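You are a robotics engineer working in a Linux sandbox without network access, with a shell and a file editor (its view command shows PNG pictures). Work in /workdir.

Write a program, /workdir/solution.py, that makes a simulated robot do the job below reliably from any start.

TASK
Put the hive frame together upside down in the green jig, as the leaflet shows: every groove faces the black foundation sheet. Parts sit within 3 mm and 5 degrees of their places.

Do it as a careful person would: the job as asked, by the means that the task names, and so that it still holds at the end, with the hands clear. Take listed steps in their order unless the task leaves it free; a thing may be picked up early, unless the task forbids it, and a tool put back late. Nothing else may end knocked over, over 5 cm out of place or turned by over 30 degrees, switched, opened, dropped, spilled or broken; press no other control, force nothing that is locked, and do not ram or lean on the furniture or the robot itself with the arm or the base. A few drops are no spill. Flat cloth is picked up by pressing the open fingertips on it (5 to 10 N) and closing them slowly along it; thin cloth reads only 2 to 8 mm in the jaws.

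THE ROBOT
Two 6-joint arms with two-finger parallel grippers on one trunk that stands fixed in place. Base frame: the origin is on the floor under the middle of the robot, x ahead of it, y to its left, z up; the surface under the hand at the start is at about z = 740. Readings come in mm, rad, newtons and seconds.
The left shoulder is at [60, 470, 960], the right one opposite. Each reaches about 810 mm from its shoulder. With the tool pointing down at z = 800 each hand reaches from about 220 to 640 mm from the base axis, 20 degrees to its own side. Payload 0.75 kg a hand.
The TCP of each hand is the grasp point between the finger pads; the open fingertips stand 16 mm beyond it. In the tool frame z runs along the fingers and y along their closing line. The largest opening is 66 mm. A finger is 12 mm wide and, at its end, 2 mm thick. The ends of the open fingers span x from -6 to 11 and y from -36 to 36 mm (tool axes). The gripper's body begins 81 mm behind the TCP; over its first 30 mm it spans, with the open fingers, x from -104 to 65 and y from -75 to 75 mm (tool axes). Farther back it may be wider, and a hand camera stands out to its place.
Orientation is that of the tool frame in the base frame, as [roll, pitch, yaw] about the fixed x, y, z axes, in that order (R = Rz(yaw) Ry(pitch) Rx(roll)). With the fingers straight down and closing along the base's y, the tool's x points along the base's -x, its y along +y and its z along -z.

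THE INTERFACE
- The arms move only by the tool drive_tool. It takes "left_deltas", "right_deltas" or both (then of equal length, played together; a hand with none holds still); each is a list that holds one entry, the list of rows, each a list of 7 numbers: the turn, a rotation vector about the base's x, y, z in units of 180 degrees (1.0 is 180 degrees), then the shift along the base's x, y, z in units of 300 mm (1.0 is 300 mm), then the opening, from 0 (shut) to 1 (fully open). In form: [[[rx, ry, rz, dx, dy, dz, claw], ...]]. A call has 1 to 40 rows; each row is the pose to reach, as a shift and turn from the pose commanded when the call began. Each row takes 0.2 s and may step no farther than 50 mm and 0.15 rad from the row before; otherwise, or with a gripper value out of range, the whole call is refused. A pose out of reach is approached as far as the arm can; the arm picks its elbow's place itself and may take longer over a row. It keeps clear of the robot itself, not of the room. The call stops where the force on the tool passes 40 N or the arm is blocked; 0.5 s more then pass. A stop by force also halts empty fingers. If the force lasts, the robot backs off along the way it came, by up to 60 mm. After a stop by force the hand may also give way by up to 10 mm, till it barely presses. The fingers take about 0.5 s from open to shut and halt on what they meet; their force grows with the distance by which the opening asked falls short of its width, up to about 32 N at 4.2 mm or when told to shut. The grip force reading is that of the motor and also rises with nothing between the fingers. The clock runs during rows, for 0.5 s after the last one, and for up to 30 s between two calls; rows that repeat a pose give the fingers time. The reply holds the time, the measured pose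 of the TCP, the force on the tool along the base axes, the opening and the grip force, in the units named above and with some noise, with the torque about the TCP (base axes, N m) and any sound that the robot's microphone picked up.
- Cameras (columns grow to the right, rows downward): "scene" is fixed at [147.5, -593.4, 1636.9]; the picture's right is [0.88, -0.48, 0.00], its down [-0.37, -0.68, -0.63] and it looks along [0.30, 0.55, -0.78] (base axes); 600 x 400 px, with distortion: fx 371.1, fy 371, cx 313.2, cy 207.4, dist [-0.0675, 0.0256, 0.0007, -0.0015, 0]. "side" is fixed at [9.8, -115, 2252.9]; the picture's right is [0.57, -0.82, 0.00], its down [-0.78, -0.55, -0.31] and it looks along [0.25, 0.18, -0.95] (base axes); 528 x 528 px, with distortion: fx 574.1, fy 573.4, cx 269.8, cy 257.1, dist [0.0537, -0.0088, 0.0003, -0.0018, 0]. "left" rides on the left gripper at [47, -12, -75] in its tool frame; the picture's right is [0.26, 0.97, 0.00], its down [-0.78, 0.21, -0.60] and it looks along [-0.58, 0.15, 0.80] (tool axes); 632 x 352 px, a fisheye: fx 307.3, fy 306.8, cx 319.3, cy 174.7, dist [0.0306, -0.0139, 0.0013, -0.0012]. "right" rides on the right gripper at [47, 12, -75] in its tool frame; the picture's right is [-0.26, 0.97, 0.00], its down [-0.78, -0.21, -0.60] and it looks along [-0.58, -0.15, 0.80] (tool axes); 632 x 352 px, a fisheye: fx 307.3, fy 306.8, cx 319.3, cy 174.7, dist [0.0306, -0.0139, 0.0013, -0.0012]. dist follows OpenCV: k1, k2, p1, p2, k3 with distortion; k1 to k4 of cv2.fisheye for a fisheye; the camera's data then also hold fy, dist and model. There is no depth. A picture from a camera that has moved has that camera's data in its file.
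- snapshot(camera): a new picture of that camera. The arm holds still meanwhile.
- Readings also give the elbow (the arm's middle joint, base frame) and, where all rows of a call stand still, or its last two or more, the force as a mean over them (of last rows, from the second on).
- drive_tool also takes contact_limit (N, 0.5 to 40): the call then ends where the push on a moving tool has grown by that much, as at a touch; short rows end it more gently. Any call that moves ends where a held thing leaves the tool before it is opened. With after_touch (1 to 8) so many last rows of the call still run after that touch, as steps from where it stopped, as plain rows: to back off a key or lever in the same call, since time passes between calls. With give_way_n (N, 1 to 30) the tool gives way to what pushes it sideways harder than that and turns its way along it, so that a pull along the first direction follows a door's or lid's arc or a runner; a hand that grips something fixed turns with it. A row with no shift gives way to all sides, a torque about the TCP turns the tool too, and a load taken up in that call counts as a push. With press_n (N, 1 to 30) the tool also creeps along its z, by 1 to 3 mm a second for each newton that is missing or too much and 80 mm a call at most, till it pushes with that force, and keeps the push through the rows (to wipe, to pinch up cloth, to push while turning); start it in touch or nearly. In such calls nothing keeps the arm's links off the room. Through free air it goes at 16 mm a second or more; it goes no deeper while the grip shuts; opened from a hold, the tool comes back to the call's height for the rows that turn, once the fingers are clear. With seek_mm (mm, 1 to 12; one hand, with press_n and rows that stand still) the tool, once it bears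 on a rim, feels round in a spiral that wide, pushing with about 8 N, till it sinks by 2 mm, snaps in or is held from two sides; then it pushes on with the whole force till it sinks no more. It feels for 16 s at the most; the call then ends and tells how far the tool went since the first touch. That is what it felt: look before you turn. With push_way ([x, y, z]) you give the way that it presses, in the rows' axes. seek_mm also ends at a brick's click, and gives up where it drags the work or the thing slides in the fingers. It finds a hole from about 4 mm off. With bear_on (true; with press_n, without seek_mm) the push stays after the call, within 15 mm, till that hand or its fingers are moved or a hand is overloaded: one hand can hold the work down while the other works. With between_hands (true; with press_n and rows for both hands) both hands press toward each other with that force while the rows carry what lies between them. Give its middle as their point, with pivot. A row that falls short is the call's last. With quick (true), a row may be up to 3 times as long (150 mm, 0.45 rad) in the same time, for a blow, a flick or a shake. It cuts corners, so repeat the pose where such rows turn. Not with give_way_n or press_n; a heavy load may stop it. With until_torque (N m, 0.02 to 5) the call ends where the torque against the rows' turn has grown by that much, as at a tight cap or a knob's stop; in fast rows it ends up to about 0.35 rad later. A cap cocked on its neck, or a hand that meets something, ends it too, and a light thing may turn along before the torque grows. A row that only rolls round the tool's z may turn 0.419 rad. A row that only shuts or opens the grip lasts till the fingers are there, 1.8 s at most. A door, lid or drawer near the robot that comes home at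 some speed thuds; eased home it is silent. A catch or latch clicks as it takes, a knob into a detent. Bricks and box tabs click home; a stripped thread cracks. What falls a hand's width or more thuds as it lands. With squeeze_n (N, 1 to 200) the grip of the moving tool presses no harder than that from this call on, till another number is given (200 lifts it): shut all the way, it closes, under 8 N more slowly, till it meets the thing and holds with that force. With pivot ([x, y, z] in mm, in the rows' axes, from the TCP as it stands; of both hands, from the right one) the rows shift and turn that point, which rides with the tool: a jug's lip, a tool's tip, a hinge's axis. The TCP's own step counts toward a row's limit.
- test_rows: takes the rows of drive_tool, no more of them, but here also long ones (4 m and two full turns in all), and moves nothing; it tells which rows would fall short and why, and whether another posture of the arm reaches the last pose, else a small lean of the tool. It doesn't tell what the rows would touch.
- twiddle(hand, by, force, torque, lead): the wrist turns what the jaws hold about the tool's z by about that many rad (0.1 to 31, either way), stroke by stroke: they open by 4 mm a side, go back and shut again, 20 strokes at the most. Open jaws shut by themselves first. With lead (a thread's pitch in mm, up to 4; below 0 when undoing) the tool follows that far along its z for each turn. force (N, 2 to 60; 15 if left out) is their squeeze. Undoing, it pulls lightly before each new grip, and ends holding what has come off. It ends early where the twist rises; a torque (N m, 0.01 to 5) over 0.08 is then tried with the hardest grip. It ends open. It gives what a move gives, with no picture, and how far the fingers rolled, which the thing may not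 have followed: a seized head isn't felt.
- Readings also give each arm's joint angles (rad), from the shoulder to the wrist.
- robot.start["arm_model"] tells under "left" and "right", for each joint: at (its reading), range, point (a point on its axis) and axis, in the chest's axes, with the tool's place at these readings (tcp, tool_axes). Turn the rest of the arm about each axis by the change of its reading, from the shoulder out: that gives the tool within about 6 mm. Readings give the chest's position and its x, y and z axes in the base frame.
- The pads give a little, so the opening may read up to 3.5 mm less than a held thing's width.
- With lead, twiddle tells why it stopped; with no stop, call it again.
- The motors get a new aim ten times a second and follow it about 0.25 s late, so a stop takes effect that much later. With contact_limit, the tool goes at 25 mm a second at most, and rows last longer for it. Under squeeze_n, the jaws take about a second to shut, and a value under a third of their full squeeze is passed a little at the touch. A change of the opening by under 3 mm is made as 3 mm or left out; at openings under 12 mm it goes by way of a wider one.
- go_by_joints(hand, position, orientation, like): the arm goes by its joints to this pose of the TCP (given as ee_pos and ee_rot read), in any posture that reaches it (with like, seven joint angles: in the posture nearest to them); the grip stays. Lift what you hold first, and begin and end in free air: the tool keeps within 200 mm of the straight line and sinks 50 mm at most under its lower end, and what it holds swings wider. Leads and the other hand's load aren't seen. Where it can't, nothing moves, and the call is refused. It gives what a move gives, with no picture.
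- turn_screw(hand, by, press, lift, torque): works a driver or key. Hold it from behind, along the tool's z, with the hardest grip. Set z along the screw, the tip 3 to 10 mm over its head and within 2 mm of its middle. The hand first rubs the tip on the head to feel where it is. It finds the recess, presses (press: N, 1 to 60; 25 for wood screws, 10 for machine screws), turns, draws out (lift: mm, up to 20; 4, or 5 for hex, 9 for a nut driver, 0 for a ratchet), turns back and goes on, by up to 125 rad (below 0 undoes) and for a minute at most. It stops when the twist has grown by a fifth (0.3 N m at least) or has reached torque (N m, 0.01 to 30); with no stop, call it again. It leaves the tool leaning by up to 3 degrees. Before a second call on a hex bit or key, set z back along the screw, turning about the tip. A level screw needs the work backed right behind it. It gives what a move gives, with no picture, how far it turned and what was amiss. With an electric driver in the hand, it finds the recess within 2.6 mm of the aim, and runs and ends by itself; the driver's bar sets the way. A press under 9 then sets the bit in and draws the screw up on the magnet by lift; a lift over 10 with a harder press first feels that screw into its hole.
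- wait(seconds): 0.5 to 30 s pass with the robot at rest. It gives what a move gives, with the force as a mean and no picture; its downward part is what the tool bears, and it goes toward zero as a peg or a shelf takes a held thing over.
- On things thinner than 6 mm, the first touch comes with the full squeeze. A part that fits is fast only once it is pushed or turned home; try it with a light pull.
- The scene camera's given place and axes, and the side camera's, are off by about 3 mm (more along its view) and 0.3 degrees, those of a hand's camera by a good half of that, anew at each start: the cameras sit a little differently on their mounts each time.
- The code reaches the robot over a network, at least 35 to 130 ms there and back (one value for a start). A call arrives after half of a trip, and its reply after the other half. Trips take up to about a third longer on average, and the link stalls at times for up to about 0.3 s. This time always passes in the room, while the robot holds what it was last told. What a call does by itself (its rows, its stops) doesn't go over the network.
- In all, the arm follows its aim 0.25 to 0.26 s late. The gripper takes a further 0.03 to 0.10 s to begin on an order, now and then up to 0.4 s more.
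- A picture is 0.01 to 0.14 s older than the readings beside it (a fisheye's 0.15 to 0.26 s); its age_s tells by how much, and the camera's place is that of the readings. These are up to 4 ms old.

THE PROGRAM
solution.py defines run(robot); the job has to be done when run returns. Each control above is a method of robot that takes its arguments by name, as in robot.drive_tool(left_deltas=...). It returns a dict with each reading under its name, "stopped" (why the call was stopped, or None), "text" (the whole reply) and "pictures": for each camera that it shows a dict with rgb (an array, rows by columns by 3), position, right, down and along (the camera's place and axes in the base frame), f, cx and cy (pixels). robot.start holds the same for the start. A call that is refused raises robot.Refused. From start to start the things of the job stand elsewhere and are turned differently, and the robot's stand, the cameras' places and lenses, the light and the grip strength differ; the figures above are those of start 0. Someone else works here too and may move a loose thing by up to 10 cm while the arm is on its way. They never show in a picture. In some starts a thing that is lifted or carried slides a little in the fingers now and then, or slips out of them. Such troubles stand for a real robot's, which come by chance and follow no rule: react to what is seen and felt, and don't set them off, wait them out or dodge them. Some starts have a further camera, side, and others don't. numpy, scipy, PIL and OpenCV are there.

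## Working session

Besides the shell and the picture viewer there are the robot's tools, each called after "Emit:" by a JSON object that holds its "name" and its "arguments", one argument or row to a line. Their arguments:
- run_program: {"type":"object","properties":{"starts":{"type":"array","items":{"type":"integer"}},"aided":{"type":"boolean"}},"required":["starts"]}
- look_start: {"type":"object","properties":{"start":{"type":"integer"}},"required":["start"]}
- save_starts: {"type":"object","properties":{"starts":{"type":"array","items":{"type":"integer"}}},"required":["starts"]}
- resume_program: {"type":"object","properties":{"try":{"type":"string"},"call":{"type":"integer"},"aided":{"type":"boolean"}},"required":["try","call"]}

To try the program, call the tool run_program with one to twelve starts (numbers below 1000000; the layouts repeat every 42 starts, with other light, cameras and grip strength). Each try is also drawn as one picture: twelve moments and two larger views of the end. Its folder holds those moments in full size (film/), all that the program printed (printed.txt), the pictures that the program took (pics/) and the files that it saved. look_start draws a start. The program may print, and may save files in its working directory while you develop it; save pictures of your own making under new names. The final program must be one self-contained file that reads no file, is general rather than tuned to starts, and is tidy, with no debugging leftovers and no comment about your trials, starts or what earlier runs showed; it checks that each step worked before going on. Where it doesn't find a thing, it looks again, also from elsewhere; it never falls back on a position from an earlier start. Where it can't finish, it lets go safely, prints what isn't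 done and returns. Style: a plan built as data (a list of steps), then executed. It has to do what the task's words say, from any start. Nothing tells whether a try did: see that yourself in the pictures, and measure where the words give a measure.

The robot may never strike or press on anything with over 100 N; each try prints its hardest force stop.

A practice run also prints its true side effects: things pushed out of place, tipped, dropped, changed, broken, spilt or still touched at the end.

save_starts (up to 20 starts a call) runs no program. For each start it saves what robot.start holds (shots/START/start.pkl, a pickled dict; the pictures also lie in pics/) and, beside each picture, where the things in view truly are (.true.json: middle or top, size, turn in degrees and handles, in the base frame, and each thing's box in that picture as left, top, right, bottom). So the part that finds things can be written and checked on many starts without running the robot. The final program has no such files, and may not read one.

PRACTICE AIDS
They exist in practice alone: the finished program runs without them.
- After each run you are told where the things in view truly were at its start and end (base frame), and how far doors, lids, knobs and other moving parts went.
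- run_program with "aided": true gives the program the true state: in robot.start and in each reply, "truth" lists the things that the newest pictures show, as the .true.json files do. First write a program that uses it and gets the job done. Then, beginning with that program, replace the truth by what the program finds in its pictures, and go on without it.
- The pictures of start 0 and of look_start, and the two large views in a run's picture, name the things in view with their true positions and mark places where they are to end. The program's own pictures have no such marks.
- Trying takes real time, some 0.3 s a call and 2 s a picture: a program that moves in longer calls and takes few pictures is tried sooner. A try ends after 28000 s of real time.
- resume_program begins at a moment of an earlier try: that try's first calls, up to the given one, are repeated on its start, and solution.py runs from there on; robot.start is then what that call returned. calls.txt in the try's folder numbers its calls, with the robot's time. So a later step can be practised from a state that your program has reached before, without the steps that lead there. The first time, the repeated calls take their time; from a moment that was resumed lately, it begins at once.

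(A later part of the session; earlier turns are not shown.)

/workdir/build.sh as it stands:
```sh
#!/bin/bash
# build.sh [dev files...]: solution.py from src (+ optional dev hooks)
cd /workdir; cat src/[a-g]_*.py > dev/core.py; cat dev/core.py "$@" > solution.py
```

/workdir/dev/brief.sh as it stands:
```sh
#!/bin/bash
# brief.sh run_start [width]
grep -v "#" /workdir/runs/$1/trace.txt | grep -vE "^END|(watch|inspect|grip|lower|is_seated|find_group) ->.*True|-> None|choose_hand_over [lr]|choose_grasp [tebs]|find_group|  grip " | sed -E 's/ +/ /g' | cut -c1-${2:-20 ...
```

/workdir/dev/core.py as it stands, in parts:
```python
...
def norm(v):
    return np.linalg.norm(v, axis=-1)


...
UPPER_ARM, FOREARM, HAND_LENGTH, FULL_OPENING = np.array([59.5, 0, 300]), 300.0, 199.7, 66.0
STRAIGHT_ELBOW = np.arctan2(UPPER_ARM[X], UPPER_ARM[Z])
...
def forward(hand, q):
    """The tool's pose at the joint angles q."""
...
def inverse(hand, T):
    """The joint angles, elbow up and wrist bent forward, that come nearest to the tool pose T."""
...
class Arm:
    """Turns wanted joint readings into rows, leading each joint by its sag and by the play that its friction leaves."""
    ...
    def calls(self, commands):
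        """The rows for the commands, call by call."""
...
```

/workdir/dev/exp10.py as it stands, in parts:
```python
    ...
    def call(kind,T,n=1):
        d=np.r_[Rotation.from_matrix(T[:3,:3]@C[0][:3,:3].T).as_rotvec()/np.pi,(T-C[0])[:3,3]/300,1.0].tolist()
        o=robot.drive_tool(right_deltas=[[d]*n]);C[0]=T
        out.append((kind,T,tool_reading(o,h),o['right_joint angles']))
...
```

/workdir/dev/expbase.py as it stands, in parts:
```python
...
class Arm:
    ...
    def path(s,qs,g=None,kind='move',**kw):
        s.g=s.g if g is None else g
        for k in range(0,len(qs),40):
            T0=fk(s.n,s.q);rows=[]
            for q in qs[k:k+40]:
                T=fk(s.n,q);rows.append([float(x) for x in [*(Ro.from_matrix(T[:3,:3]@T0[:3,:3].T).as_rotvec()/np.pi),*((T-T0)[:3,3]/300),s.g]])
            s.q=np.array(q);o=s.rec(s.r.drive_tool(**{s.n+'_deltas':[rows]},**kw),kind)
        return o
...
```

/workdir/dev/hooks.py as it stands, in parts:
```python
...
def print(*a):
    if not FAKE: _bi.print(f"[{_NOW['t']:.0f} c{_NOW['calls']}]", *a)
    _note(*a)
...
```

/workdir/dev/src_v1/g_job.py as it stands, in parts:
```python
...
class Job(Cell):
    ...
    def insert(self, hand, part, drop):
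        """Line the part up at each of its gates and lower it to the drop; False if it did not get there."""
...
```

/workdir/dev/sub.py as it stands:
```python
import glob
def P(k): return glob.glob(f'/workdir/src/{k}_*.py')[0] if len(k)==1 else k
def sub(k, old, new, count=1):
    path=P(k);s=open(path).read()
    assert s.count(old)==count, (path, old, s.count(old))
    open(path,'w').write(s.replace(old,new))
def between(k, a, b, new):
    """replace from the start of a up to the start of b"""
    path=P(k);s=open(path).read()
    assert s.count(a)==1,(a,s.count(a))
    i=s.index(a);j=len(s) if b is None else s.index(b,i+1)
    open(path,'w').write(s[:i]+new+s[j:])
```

```bash
cd /workdir; python3 - <<'EOF'
import sys; sys.path.insert(0,'dev')
from sub import sub
sub('a','def inverse(hand, T):','def inverse(hand, T, least_bend=0.0):')
sub('a','''    bend = np.arccos(np.clip((norm(wrist) ** 2 - upper ** 2 - FOREARM ** 2) / (2 * upper * FOREARM), -1, 1))
''','''    cosine = (norm(wrist) ** 2 - upper ** 2 - FOREARM ** 2) / (2 * upper * FOREARM)
    bend = np.arccos(np.clip(cosine, -1, np.cos(least_bend)))
''')
sub('f','''        """The rows for the commands, call by call."""
        commands, steps = np.maximum(commands, [-9, -9, STRAIGHT_ELBOW + 0.12, -9, -9, -9]), []
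''','''        """The rows for the commands, call by call. The elbow is never quite stretched."""
        commands, steps = np.array(commands), []
        stretched = commands[:, 2] < STRAIGHT_ELBOW + self.LEAST_BEND
        commands[stretched] = inverse(self.hand, forward(self.hand, commands[stretched]), self.LEAST_BEND)
''')
sub('f','    SOFT = 0.3\n','    SOFT, LEAST_BEND = 0.3, 0.12\n')
EOF
cat dev/only_top.py; ./build.sh dev/hooks.py dev/only_top.py; cd dev; python3 - <<'EOF'
from core import *
a=Arm('left'); a.command=np.array([0.16,1.0,0.6,1.4,1.4,0])
print(len(list(a.calls([a.command]*4))))
q=np.array([0.16,1.2,0.18,1.4,1.4,0]); list(a.calls([q])); print(a.command,(forward('left',a.command)-forward('left',q)).round(3))
EOF
```

```text
del PLAN[3:-1]
1
[ 0.16        1.13275933  0.31579248  1.41206029  1.38875152 -0.06868964] [[ 0.     0.     0.    -1.04 ]
 [ 0.     0.     0.     0.168]
 [-0.     0.     0.    -0.195]
 [ 0.     0.     0.     0.   ]]
```

Emit:
{"name": "run_program", "arguments": {
  "starts": [35,77,119,161,203,245],
  "aided": true
}}

```text
start 35: the program ran to its end; ended at 315 s after 160 calls; force stops 7, the hardest at 40 N; side effects: none; picture: runs/032_start35/film.png
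truly, at the start (base frame, mm): frame top bar middle [534.0, -187.0, 769.0], turned -96.0 degrees; frame end bar middle [497.0, 424.0, 829.0], turned -55.0 degrees; frame end bar middle [555.0, 342.0, 829.0], turned -55.0 degrees; foundation sheet middle [579.0, 421.0, 820.0], turned -55.0 degrees; frame bottom bar middle [593.0, -193.0, 765.0], turned -96.0 degrees; bar rest middle [563.0, -190.0, 750.0], turned -96.0 degrees
truly, at the end (base frame, mm): frame top bar middle [397.0, 301.0, 753.0], turned -83.0 degrees; frame end bar middle [497.0, 424.0, 829.0], turned -55.0 degrees; frame end bar middle [555.0, 342.0, 829.0], turned -55.0 degrees; foundation sheet middle [579.0, 421.0, 820.0], turned -55.0 degrees; frame bottom bar middle [593.0, -193.0, 765.0], turned -96.0 degrees; frame parts rack middle [551.0, 400.0, 761.0], turned -55.0 degrees; queen cell cup middle [610.0, -495.0, 769.0], turned -90.0 degrees; bar rest middle [563.0, -190.0, 750.0], turned -96.0 degrees
[191 c96] Trying to lay in the top bar: the top bar is not in its seat.
[228 c113] Trying to lay in the top bar: the left arm was stopped.
[235 c118] Trying to lay in the top bar: the left arm was stopped.
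[241 c123] Trying to lay in the top bar: the left arm was stopped.
[247 c128] Trying to lay in the top bar: the left arm was stopped.
[259 c132] Trying to lay in the top bar: the left arm was stopped.
[265 c136] Trying to lay in the top bar: the left arm was stopped.
[271 c140] Trying to lay in the top bar: the left arm was stopped.
[315 c160] Not done: lay in the top bar; take the hands away.

start 77: the program ran to its end; ended at 342 s after 164 calls; force stops 13, the hardest at 40 N; side effects: none; picture: runs/032_start77/film.png
truly, at the start (base frame, mm): frame top bar middle [534.0, -187.0, 769.0], turned -96.0 degrees; frame end bar middle [497.0, 424.0, 829.0], turned -55.0 degrees; frame end bar middle [555.0, 342.0, 829.0], turned -55.0 degrees; foundation sheet middle [579.0, 421.0, 820.0], turned -55.0 degrees; frame bottom bar middle [593.0, -193.0, 765.0], turned -96.0 degrees; queen cell cup middle [610.0, -595.0, 769.0], turned -90.0 degrees; cell bar middle [525.0, -810.0, 751.0], turned -90.0 degrees; queen cell cup middle [610.0, -545.0, 769.0], turned -90.0 degrees; queen cell cup middle [610.0, -495.0, 769.0], turned -90.0 degrees; cup rack middle [640.0, -545.0, 750.0], turned -90.0 degrees; queen cell cup middle [670.0, -570.0, 769.0], turned -90.0 degrees; queen cell cup middle [670.0, -520.0, 769.0], turned -90.0 degrees
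truly, at the end (base frame, mm): frame top bar middle [640.0, 93.0, 772.0], turned -89.0 degrees; frame end bar middle [497.0, 424.0, 829.0], turned -55.0 degrees; frame end bar middle [555.0, 342.0, 829.0], turned -55.0 degrees; foundation sheet middle [579.0, 421.0, 820.0], turned -55.0 degrees; frame bottom bar middle [593.0, -193.0, 765.0], turned -96.0 degrees; frame parts rack middle [551.0, 400.0, 761.0], turned -55.0 degrees; queen cell cup middle [610.0, -495.0, 769.0], turned -90.0 degrees; bar rest middle [563.0, -190.0, 750.0], turned -96.0 degrees
[219 c95] Trying to lay in the top bar: the top bar is not in its seat.
[264 c113] Trying to lay in the top bar: the left arm was stopped.
[270 c118] Trying to lay in the top bar: the left arm was stopped.
[273 c121] Trying to lay in the top bar: the left arm was stopped.
[276 c124] Trying to lay in the top bar: the left arm was stopped.
[286 c128] Trying to lay in the top bar: the left arm was stopped.
[292 c132] Trying to lay in the top bar: the left arm was stopped.
[299 c136] Trying to lay in the top bar: the left arm was stopped.
[305 c140] Trying to lay down what is held: the left arm was stopped.
[311 c144] Trying to lay down what is held: the left arm was stopped.
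[317 c148] Trying to lay down what is held: the left arm was stopped.
[323 c152] Trying to lay down what is held: the left arm was stopped.
[329 c156] Trying to lay down what is held: the left arm was stopped.
[334 c160] Trying to lay down what is held: the top bar left the left hand.
[342 c164] Not done: lay in the top bar; take the hands away.

start 119: the program ran to its end; ended at 537 s after 215 calls; force stops 6, the hardest at 40 N; side effects: none; picture: runs/032_start119/film.png
truly, at the start (base frame, mm): frame top bar middle [534.0, -187.0, 769.0], turned -96.0 degrees; frame end bar middle [497.0, 424.0, 829.0], turned -55.0 degrees; frame end bar middle [555.0, 342.0, 829.0], turned -55.0 degrees; foundation sheet middle [579.0, 421.0, 820.0], turned -55.0 degrees; frame bottom bar middle [593.0, -193.0, 765.0], turned -96.0 degrees; bar rest middle [563.0, -190.0, 750.0], turned -96.0 degrees
truly, at the end (base frame, mm): frame top bar middle [362.0, 397.0, 753.0], turned 105.0 degrees; frame end bar middle [497.0, 424.0, 829.0], turned -55.0 degrees; frame end bar middle [555.0, 342.0, 829.0], turned -55.0 degrees; foundation sheet middle [579.0, 421.0, 820.0], turned -55.0 degrees; frame bottom bar middle [593.0, -193.0, 765.0], turned -96.0 degrees; frame parts rack middle [551.0, 400.0, 761.0], turned -55.0 degrees; queen cell cup middle [610.0, -495.0, 769.0], turned -90.0 degrees
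[212 c96] Trying to lay in the top bar: the top bar is not in its seat.
[334 c134] Trying to lay in the top bar: the left arm was stopped.
[344 c139] Trying to lay in the top bar: the left arm was stopped.
[347 c142] Trying to lay in the top bar: the left arm was stopped.
[351 c145] Trying to lay in the top bar: the left arm was stopped.
[361 c149] Trying to lay in the top bar: the left arm was stopped.
[368 c153] Trying to lay in the top bar: the left arm was stopped.
[530 c211] Trying to lay in the top bar: the top bar left the left hand.
[537 c215] Not done: lay in the top bar; take the hands away.

start 161: the program ran to its end; ended at 352 s after 171 calls; force stops 10, the hardest at 40 N; side effects: none; picture: runs/032_start161/film.png
truly, at the start (base frame, mm): frame top bar middle [534.0, -187.0, 769.0], turned -96.0 degrees; frame end bar middle [497.0, 424.0, 829.0], turned -55.0 degrees; frame end bar middle [555.0, 342.0, 829.0], turned -55.0 degrees; foundation sheet middle [579.0, 421.0, 820.0], turned -55.0 degrees; frame bottom bar middle [593.0, -193.0, 765.0], turned -96.0 degrees; frame parts rack middle [551.0, 400.0, 761.0], turned -55.0 degrees; bar rest middle [563.0, -190.0, 750.0], turned -96.0 degrees
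truly, at the end (base frame, mm): frame top bar middle [335.0, 17.0, 749.0], turned -129.0 degrees; frame end bar middle [497.0, 424.0, 829.0], turned -55.0 degrees; frame end bar middle [555.0, 342.0, 829.0], turned -55.0 degrees; foundation sheet middle [579.0, 421.0, 820.0], turned -55.0 degrees; frame bottom bar middle [593.0, -193.0, 765.0], turned -96.0 degrees; frame parts rack middle [551.0, 400.0, 761.0], turned -55.0 degrees; queen cell cup middle [610.0, -495.0, 769.0], turned -90.0 degrees; bar rest middle [563.0, -190.0, 750.0], turned -96.0 degrees
[208 c97] Trying to lay in the top bar: the top bar is not in its seat.
[254 c116] Trying to lay in the top bar: the left arm was stopped.
[261 c121] Trying to lay in the top bar: the left arm was stopped.
[264 c124] Trying to lay in the top bar: the left arm was stopped.
[270 c129] Trying to lay in the top bar: the left arm was stopped.
[281 c133] Trying to lay in the top bar: the left arm was stopped.
[287 c137] Trying to lay in the top bar: the left arm was stopped.
[293 c141] Trying to lay in the top bar: the left arm was stopped.
[300 c145] Trying to lay down what is held: the left arm was stopped.
[306 c149] Trying to lay down what is held: the left arm was stopped.
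[312 c153] Trying to lay down what is held: the left arm was stopped.
[352 c171] Not done: lay in the top bar; take the hands away.

start 203: the program ran to its end; ended at 367 s after 172 calls; force stops 9, the hardest at 40 N; side effects: none; picture: runs/032_start203/film.png
truly, at the start (base frame, mm): frame top bar middle [534.0, -187.0, 769.0], turned -96.0 degrees; frame end bar middle [497.0, 424.0, 829.0], turned -55.0 degrees; frame end bar middle [555.0, 342.0, 829.0], turned -55.0 degrees; foundation sheet middle [579.0, 421.0, 820.0], turned -55.0 degrees; frame bottom bar middle [593.0, -193.0, 765.0], turned -96.0 degrees; bar rest middle [563.0, -190.0, 750.0], turned -96.0 degrees
truly, at the end (base frame, mm): frame top bar middle [383.0, 96.0, 749.0], turned -107.0 degrees; frame end bar middle [497.0, 424.0, 829.0], turned -55.0 degrees; frame end bar middle [555.0, 342.0, 829.0], turned -55.0 degrees; foundation sheet middle [579.0, 421.0, 820.0], turned -55.0 degrees; frame bottom bar middle [593.0, -193.0, 765.0], turned -96.0 degrees; frame parts rack middle [551.0, 400.0, 761.0], turned -55.0 degrees; queen cell cup middle [610.0, -495.0, 769.0], turned -90.0 degrees; bar rest middle [563.0, -190.0, 750.0], turned -96.0 degrees
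[222 c100] Trying to lay in the top bar: the top bar is not in its seat.
[269 c119] Trying to lay in the top bar: the left arm was stopped.
[281 c124] Trying to lay in the top bar: the left arm was stopped.
[289 c129] Trying to lay in the top bar: the left arm was stopped.
[295 c134] Trying to lay in the top bar: the left arm was stopped.
[305 c138] Trying to lay in the top bar: the left arm was stopped.
[311 c142] Trying to lay in the top bar: the left arm was stopped.
[317 c146] Trying to lay in the top bar: the left arm was stopped.
[323 c150] Trying to lay down what is held: the left arm was stopped.
[326 c152] Trying to lay down what is held: the left arm was stopped.
[367 c172] Not done: lay in the top bar; take the hands away.

start 245: the program ran to its end; ended at 379 s after 156 calls; force stops 5, the hardest at 40 N; side effects: none; picture: runs/032_start245/film.png
truly, at the start (base frame, mm): frame top bar middle [534.0, -187.0, 769.0], turned -96.0 degrees; frame end bar middle [497.0, 424.0, 829.0], turned -55.0 degrees; frame end bar middle [555.0, 342.0, 829.0], turned -55.0 degrees; foundation sheet middle [579.0, 421.0, 820.0], turned -55.0 degrees; frame bottom bar middle [593.0, -193.0, 765.0], turned -96.0 degrees; queen cell cup middle [610.0, -595.0, 769.0], turned -90.0 degrees; cell bar middle [525.0, -810.0, 751.0], turned -90.0 degrees; queen cell cup middle [610.0, -545.0, 769.0], turned -90.0 degrees; queen cell cup middle [610.0, -495.0, 769.0], turned -90.0 degrees; frame parts rack middle [551.0, 400.0, 761.0], turned -55.0 degrees; cup rack middle [640.0, -545.0, 750.0], turned -90.0 degrees; queen cell cup middle [670.0, -570.0, 769.0], turned -90.0 degrees; queen cell cup middle [670.0, -520.0, 769.0], turned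 -90.0 degrees
truly, at the end (base frame, mm): frame top bar middle [641.0, 80.0, 764.0], turned -90.0 degrees; frame end bar middle [497.0, 424.0, 829.0], turned -55.0 degrees; frame end bar middle [555.0, 342.0, 829.0], turned -55.0 degrees; foundation sheet middle [579.0, 421.0, 820.0], turned -55.0 degrees; frame bottom bar middle [593.0, -193.0, 765.0], turned -96.0 degrees; frame parts rack middle [551.0, 400.0, 761.0], turned -55.0 degrees; queen cell cup middle [610.0, -495.0, 769.0], turned -90.0 degrees; bar rest middle [563.0, -190.0, 750.0], turned -96.0 degrees
[221 c97] Trying to lay in the top bar: the top bar is not in its seat.
[265 c115] Trying to lay in the top bar: the left arm was stopped.
[281 c121] Trying to lay in the top bar: the left arm was stopped.
[284 c124] Trying to lay in the top bar: the left arm was stopped.
[287 c127] Trying to lay in the top bar: the left arm was stopped.
[298 c131] Trying to lay in the top bar: the left arm was stopped.
[301 c133] Trying to lay in the top bar: the top bar left the left hand.
[379 c156] The frame is together.
```

```bash
cd /workdir; dev/brief.sh 032_start77 260 | sed -n 1,110p
```

```text
[ 38.5 c21] locate top bar
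[ 38.5 c21] inspect right top bar
[ 45.8 c23] choose_grasp -> (right, G(p=[16. -0. 14.] z=[-0.6 0. -0.8] x=[-0.8 0. 0.6] w=27.0 c=0.05)) (4.1s cpu)
[ 45.8 c23] close_in right top bar G(p=[16. -0. 14.] z=[-0.6 0. -0.8] x=[-0.8 0. 0.6] w=27.0 c=0.05) 0.0
[ 80.0 c36] creep right True q3 1.49 turn [0. 0.1 0.1] (-3.2 -28.8 35) (-2.9 -25.2 30) (-2.6 -21.4 26) (-2.2 -17.5 22) (-0.7 -13.8 17) (-0.8 -10.5 13) (-0.7 -6.6 8) (-0.5 -2.9 4) (-0.6 0.1 0)
[ 83.8 c39] lift_clear right top bar
[ 83.8 c39] inspect left top bar
[ 91.2 c41] choose_hand_over -> (G(p=[-31. -8. 9.] z=[0.2 1. 0. ] x=[-1. 0.2 0. ] w=18.7 c=4.59), T[450. 61.1 906.1]) (2.1s cpu)
[ 91.2 c41] hand_over right top bar G(p=[-31. -8. 9.] z=[0.2 1. 0. ] x=[-1. 0.2 0. ] w=18.7 c=4.59) T[450. 61.1 906.1]
[ 91.2 c41] park left
[ 112.1 c44] inspect left top bar
[ 115.9 c46] close_in left top bar G(p=[-31. -8. 9.] z=[0.2 1. 0. ] x=[-1. 0.2 0. ] w=18.7 c=4.59)
[ 139.8 c58] creep left True q3 1.38 turn [-0.1 -0.4 -0.3] (6.3 39.2 18) (5.4 34.7 15) (4.0 28.5 12) (4.0 22.8 11) (2.9 18.4 7) (2.1 12.9 5) (0.7 7.0 4) (0.9 2.3 1) (0.0 0.1 1)
[ 141.4 c59] let_go right 27.1
[ 145.4 c61] put left top bar Way(c=4.23 s=1 roll=0.13 drop=50)
[ 159.8 c64] watch right top bar 0.5 4
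[ 186.8 c74] lower left top bar Way(c=4.34 s=0 roll=0.13 drop=50)
[ 197.4 c79] creep left True q3 1.34 turn [ 0.3 -0.5 0.1] (-0.1 0.4 18) (0.6 0.4 14) (0.1 -1.2 10) (0.2 -0.1 4) (0.7 0.4 -1)
[ 203.3 c84] creep left True q3 1.32 turn [-0.1 -0.3 0.2] (0.2 0.3 9) (-0.4 -0.4 3) (0.8 0.4 1)
[ 203.3 c85] watch right top bar 1.0 2
[ 203.3 c86] height top bar
[ 203.3 c86] height -> 51.2 (0.0s cpu)
[ 203.3 c86] height top bar
[ 203.3 c86] height -> 51.2 (0.0s cpu)
[ 203.3 c86] let_go left 18.5
[ 208.2 c89] watch right top bar 0.5 3
[ 219.2 c95] seated? top bar False [ 0.5 -1. 7.4] 3.7 deg
Trying to lay in the top bar: the top bar is not in its seat.
[ 219.2 c95] locate top bar
[ 219.2 c95] inspect left top bar
[ 226.9 c98] seated? top bar False [ 0.4 -1.1 7.3] 3.8 deg
[ 226.9 c98] choose_grasp -> (left, G(p=[35. -0. 18.] z=[-0.6 0. -0.8] x=[-0.8 0. 0.6] w=27.0 c=0.35)) (3.7s cpu)
[ 226.9 c98] close_in left top bar G(p=[35. -0. 18.] z=[-0.6 0. -0.8] x=[-0.8 0. 0.6] w=27.0 c=0.35) -0.3
[ 261.3 c111] creep left True q3 0.78 turn [-0.1 -0.4 0.1] (-10.3 27.4 38) (-10.3 24.2 34) (-7.2 21.7 30) (-6.6 18.4 26) (-6.3 16.2 21) (-5.3 13.0 16) (-4.9 10.0 11) (-2.2 6.0 8) (-0.6 2.2 4) (-0.7 -0.2 0)
[ 264.5 c113] ** drive_tool ['left_deltas'] ['stops so far: 1, the hardest at 40 N', 'stopped in row 6 (left hand): the force on the tool passed its limit at 40 N (the readings are from after the stop); the commanded pose is now the measured one'] stopped in r
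Trying to lay in the top bar: the left arm was stopped.
[ 264.5 c113] lift_clear left top bar
[ 264.5 c113] inspect right top bar
[ 265.5 c114] ** go_by_joints ['hand', 'position', 'orientation', 'like'] ['stops so far: 1, the hardest at 40 N'] None
[ 267.1 c115] ** drive_tool ['right_deltas'] ['stops so far: 1, the hardest at 40 N'] None
[ 268.4 c117] ** go_by_joints ['hand', 'position', 'orientation', 'like'] ['stops so far: 1, the hardest at 40 N'] None
[ 270.2 c118] ** drive_tool ['left_deltas'] ['stops so far: 2, the hardest at 40 N', 'stopped in row 6 (left hand): the force on the tool passed its limit at 40 N (the readings are from after the stop); the commanded pose is now the measured one'] stopped in r
Trying to lay in the top bar: the left arm was stopped.
[ 270.2 c118] lift_clear left top bar
[ 270.2 c118] inspect right top bar
[ 271.5 c120] ** go_by_joints ['hand', 'position', 'orientation', 'like'] ['stops so far: 2, the hardest at 40 N'] None
[ 273.0 c121] ** drive_tool ['left_deltas'] ['stops so far: 3, the hardest at 40 N', 'stopped in row 5 (left hand): the force on the tool passed its limit at 40 N (the readings are from after the stop); the commanded pose is now the measured one'] stopped in r
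Trying to lay in the top bar: the left arm was stopped.
[ 273.0 c121] lift_clear left top bar
[ 273.0 c121] inspect right top bar
[ 274.3 c123] ** go_by_joints ['hand', 'position', 'orientation', 'like'] ['stops so far: 3, the hardest at 40 N'] None
[ 275.9 c124] ** drive_tool ['left_deltas'] ['stops so far: 4, the hardest at 40 N', 'stopped in row 5 (left hand): the force on the tool passed its limit at 40 N (the readings are from after the stop); the commanded pose is now the measured one'] stopped in r
Trying to lay in the top bar: the left arm was stopped.
[ 275.9 c124] set_down left
[ 275.9 c124] park right
[ 277.8 c125] ** go_by_joints ['hand', 'position', 'orientation', 'like'] ['stops so far: 4, the hardest at 40 N'] None
[ 283.4 c126] ** drive_tool ['right_deltas'] ['stops so far: 4, the hardest at 40 N'] None
[ 283.4 c126] back_off left
[ 284.6 c127] ** go_by_joints ['hand', 'position', 'orientation', 'like'] ['stops so far: 4, the hardest at 40 N'] None
[ 286.3 c128] ** drive_tool ['left_deltas'] ['stops so far: 5, the hardest at 40 N', 'stopped in row 6 (left hand): the force on the tool passed its limit at 40 N (the readings are from after the stop); the commanded pose is now the measured one'] stopped in r
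Trying to lay in the top bar: the left arm was stopped.
[ 286.3 c128] set_down left
[ 286.3 c128] park right
[ 288.0 c129] ** go_by_joints ['hand', 'position', 'orientation', 'like'] ['stops so far: 5, the hardest at 40 N'] None
[ 289.4 c130] ** drive_tool ['right_deltas'] ['stops so far: 5, the hardest at 40 N'] None
[ 289.4 c130] back_off left
[ 290.6 c131] ** go_by_joints ['hand', 'position', 'orientation', 'like'] ['stops so far: 5, the hardest at 40 N'] None
[ 292.3 c132] ** drive_tool ['left_deltas'] ['stops so far: 6, the hardest at 40 N', 'stopped in row 6 (left hand): the force on the tool passed its limit at 40 N (the readings are from after the stop); the commanded pose is now the measured one'] stopped in r
Trying to lay in the top bar: the left arm was stopped.
[ 292.3 c132] set_down left
[ 292.3 c132] park right
[ 294.3 c133] ** go_by_joints ['hand', 'position', 'orientation', 'like'] ['stops so far: 6, the hardest at 40 N'] None
[ 295.6 c134] ** drive_tool ['right_deltas'] ['stops so far: 6, the hardest at 40 N'] None
[ 295.6 c134] back_off left
[ 297.0 c135] ** go_by_joints ['hand', 'position', 'orientation', 'like'] ['stops so far: 6, the hardest at 40 N'] None
[ 298.7 c136] ** drive_tool ['left_deltas'] ['stops so far: 7, the hardest at 40 N', 'stopped in row 6 (left hand): the force on the tool passed its limit at 40 N (the readings are from after the stop); the commanded pose is now the measured one'] stopped in r
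Trying to lay in the top bar: the left arm was stopped.
[ 298.7 c136] give_up
[ 298.7 c136] set_down left
[ 298.7 c136] park right
[ 300.5 c137] ** go_by_joints ['hand', 'position', 'orientation', 'like'] ['stops so far: 7, the hardest at 40 N'] None
[ 301.8 c138] ** drive_tool ['right_deltas'] ['stops so far: 7, the hardest at 40 N'] None
[ 301.8 c138] back_off left
[ 303.0 c139] ** go_by_joints ['hand', 'position', 'orientation', 'like'] ['stops so far: 7, the hardest at 40 N'] None
[ 304.8 c140] ** drive_tool ['left_deltas'] ['stops so far: 8, the hardest at 40 N', 'stopped in row 6 (left hand): the force on the tool passed its limit at 40 N (the readings are from after the stop); the commanded pose is now the measured one'] stopped in r
Trying to lay down what is held: the left arm was stopped.
[ 304.8 c140] set_down left
[ 304.8 c140] park right
[ 306.5 c141] ** go_by_joints ['hand', 'position', 'orientation', 'like'] ['stops so far: 8, the hardest at 40 N'] None
[ 307.9 c142] ** drive_tool ['right_deltas'] ['stops so far: 8, the hardest at 40 N'] None
[ 307.9 c142] back_off left
[ 309.1 c143] ** go_by_joints ['hand', 'position', 'orientation', 'like'] ['stops so far: 8, the hardest at 40 N'] None
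[ 310.8 c144] ** drive_tool ['left_deltas'] ['stops so far: 9, the hardest at 40 N', 'stopped in row 6 (left hand): the force on the tool passed its limit at 40 N (the readings are from after the stop); the commanded pose is now the measured one'] stopped in r
Trying to lay down what is held: the left arm was stopped.
[ 310.8 c144] set_down left
[ 310.8 c144] park right
[ 312.7 c145] ** go_by_joints ['hand', 'position', 'orientation', 'like'] ['stops so far: 9, the hardest at 40 N'] None
[ 314.1 c146] ** drive_tool ['right_deltas'] ['stops so far: 9, the hardest at 40 N'] None
[ 314.1 c146] back_off left
[ 315.5 c147] ** go_by_joints ['hand', 'position', 'orientation', 'like'] ['stops so far: 9, the hardest at 40 N'] None
[ 317.2 c148] ** drive_tool ['left_deltas'] ['stops so far: 10, the hardest at 40 N', 'stopped in row 6 (left hand): the force on the tool passed its limit at 40 N (the readings are from after the stop); the commanded pose is now the measured one'] stopped in 
Trying to lay down what is held: the left arm was stopped.
[ 317.2 c148] set_down left
[ 317.2 c148] park right
[ 319.0 c149] ** go_by_joints ['hand', 'position', 'orientation', 'like'] ['stops so far: 10, the hardest at 40 N'] None
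[ 320.4 c150] ** drive_tool ['right_deltas'] ['stops so far: 10, the hardest at 40 N'] None
[ 320.4 c150] back_off left
[ 321.5 c151] ** go_by_joints ['hand', 'position', 'orientation', 'like'] ['stops so far: 10, the hardest at 40 N'] None
[ 323.1 c152] ** drive_tool ['left_deltas'] ['stops so far: 11, the hardest at 40 N', 'stopped in row 6 (left hand): the force on the tool passed its limit at 40 N (the readings are from after the stop); the commanded pose is now the measured one'] stopped in 
Trying to lay down what is held: the left arm was stopped.
```

View /workdir/runs/032_start77/film.png

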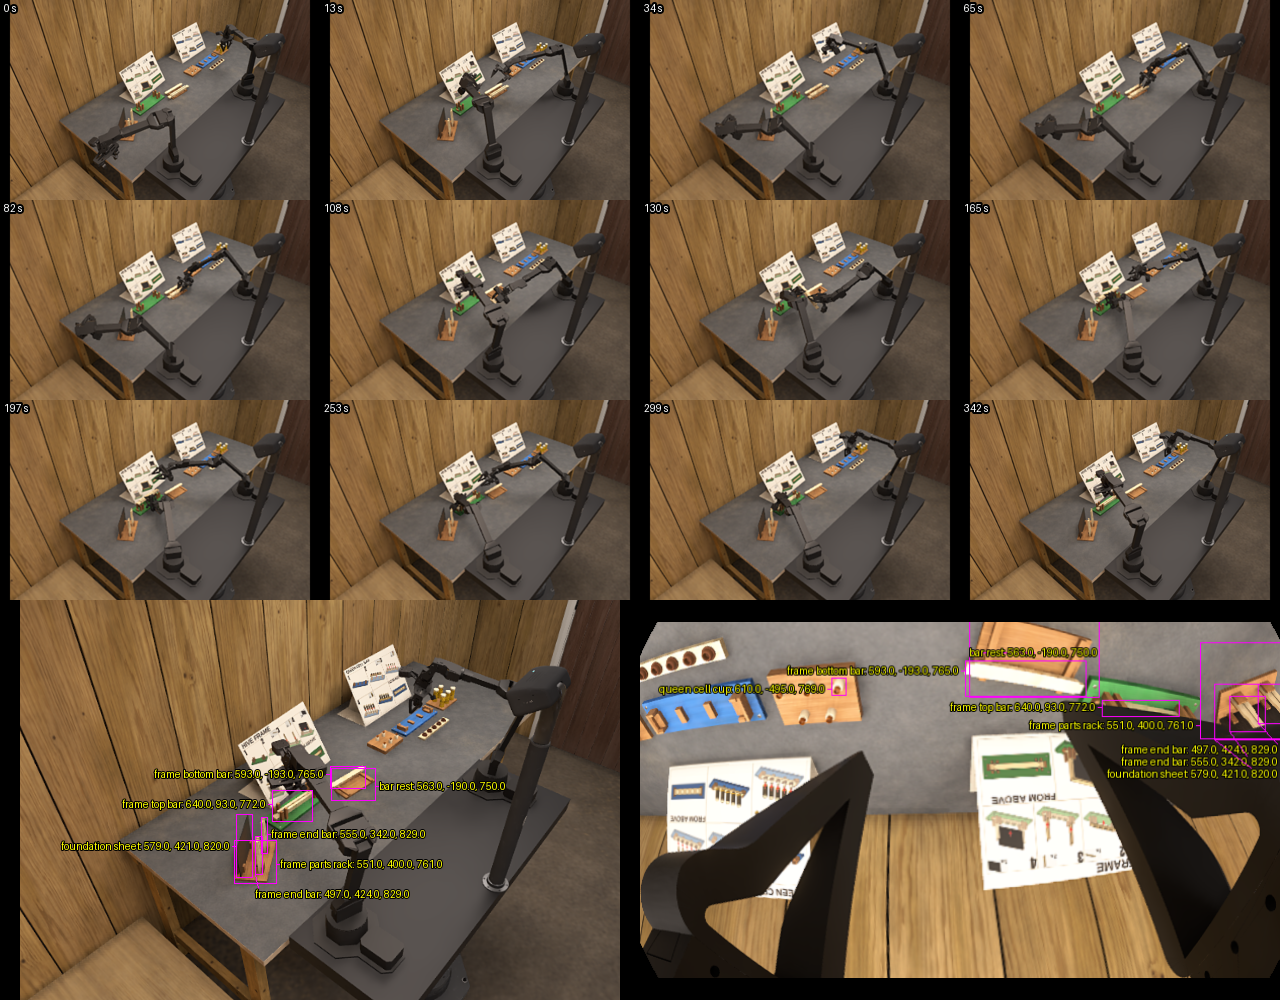

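```bash
cd /workdir; ls; ls src dev; wc -l src/*; cat build.sh
```

```text
build.sh
dev
pics
runs
shots
solution.py
src
start0
view
dev:
armfit.py
b1.pkl
b1.py
brief.sh
bundle.py
cmp.py
colstat.py
core.py
cs2.py
cs3.py
dropcfg.py
drops.py
dry.py
elbow_test.py
exp1.py
exp10.py
exp11.py
exp3.py
exp4.py
exp5.py
exp6.py
exp7.py
exp8.py
exp9.py
expbase.py
f1.py
f10.py
f2.py
f3.py
f4.py
f5.py
f6.py
f7.py
f8.py
f9.py
fake.py
fakemove.py
far.py
far2.py
ff.py
flip.py
force_roll.py
g1.py
g2.py
g3.py
gr.py
hooks.py
j1.py
j2.py
j3.py
j4.py
j5.py
j6.py
jigdist.py
jigs.pkl
jrows.pkl
k1.py
kin.py
lab.py
lab2.py
lab3.py
land.py
last_exp_solution.py
leaf.py
lf.py
mask0.pkl
mem.py
mk11.py
mkmask.py
models.py
mont.py
one_attempt.py
only_top.py
ov.py
p4.py
play.py
play2.py
plot.py
r1.py
r2.py
radial.py
reach.py
redis.py
refit.py
resid.py
servo.py
showlog.py
slid.py
solution_v7_clean.py
src_v1
src_v2
src_v3
src_v4
src_v5
src_v6
src_v7
st1.py
st2.py
st3.py
st4.py
sub.py
summ.py
t.py
t2.py
vis.py
wh.py

src:
a_geometry.py
b_shapes.py
c_vision.py
d_belief.py
e_plan.py
f_robot.py
g_job.py
   242 src/a_geometry.py
   273 src/b_shapes.py
   430 src/c_vision.py
   111 src/d_belief.py
   230 src/e_plan.py
   392 src/f_robot.py
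   497 src/g_job.py
  2175 total
#!/bin/bash
# build.sh [dev files...]: solution.py from src (+ optional dev hooks)
cd /workdir; cat src/[a-g]_*.py > dev/core.py; cat dev/core.py "$@" > solution.py
```

```bash
cd /workdir; diff -r dev/src_v7 src
```

```text
diff -r dev/src_v7/a_geometry.py src/a_geometry.py
130c130
< def inverse(hand, T):
---
> def inverse(hand, T, least_bend=0.0):
134c134,135
<     bend = np.arccos(np.clip((norm(wrist) ** 2 - upper ** 2 - FOREARM ** 2) / (2 * upper * FOREARM), -1, 1))
---
>     cosine = (norm(wrist) ** 2 - upper ** 2 - FOREARM ** 2) / (2 * upper * FOREARM)
>     bend = np.arccos(np.clip(cosine, -1, np.cos(least_bend)))
diff -r dev/src_v7/b_shapes.py src/b_shapes.py
253c253,254
<         drops=(0, 6, 12, 18, 26, 34, 41), rolls=(0, -0.09, 0.09, -0.13, 0.13), skews=BAR_SKEWS, groove=Groove(UP, 80)),
---
>         drops=(0, 6, 12, 18, 26, 34, 41, 46, 50), rolls=(0, -0.09, 0.09, -0.13, 0.13), skews=BAR_SKEWS,
>         groove=Groove(UP, 80)),
258c259
<         drops=(0,), rolls=(0, -0.05, 0.05), skews=BAR_SKEWS, groove=Groove(-UP, 80)),
---
>         drops=(0,), rolls=(0, -0.05, 0.05, -0.09, 0.09), skews=BAR_SKEWS, groove=Groove(-UP, 80)),
263c264
<         drops=(0, 12, 24, 36, 50), rolls=(0,), skews=(0, -0.08, 0.08), groove=None),
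---
>         drops=(0, 12, 24, 36, 50, 70, 90, 110), rolls=(0,), skews=(0, -0.08, 0.08), groove=None),
270c271
<     drops=(0,), rolls=(0,), skews=BAR_SKEWS, groove=Groove(np.array([0, -1.0, 0]), 55))))
---
>     drops=(0,), rolls=(0, -0.04, 0.04), skews=BAR_SKEWS, groove=Groove(np.array([0, -1.0, 0]), 55))))
diff -r dev/src_v7/f_robot.py src/f_robot.py
13c13
<     SOFT = 0.3
---
>     SOFT, LEAST_BEND = 0.3, 0.12
31,32c31,34
<         """The rows for the commands, call by call."""
<         commands, steps = np.maximum(commands, [-9, -9, STRAIGHT_ELBOW + 0.12, -9, -9, -9]), []
---
>         """The rows for the commands, call by call. The elbow is never quite stretched."""
>         commands, steps = np.array(commands), []
>         stretched = commands[:, 2] < STRAIGHT_ELBOW + self.LEAST_BEND
>         commands[stretched] = inverse(self.hand, forward(self.hand, commands[stretched]), self.LEAST_BEND)
```

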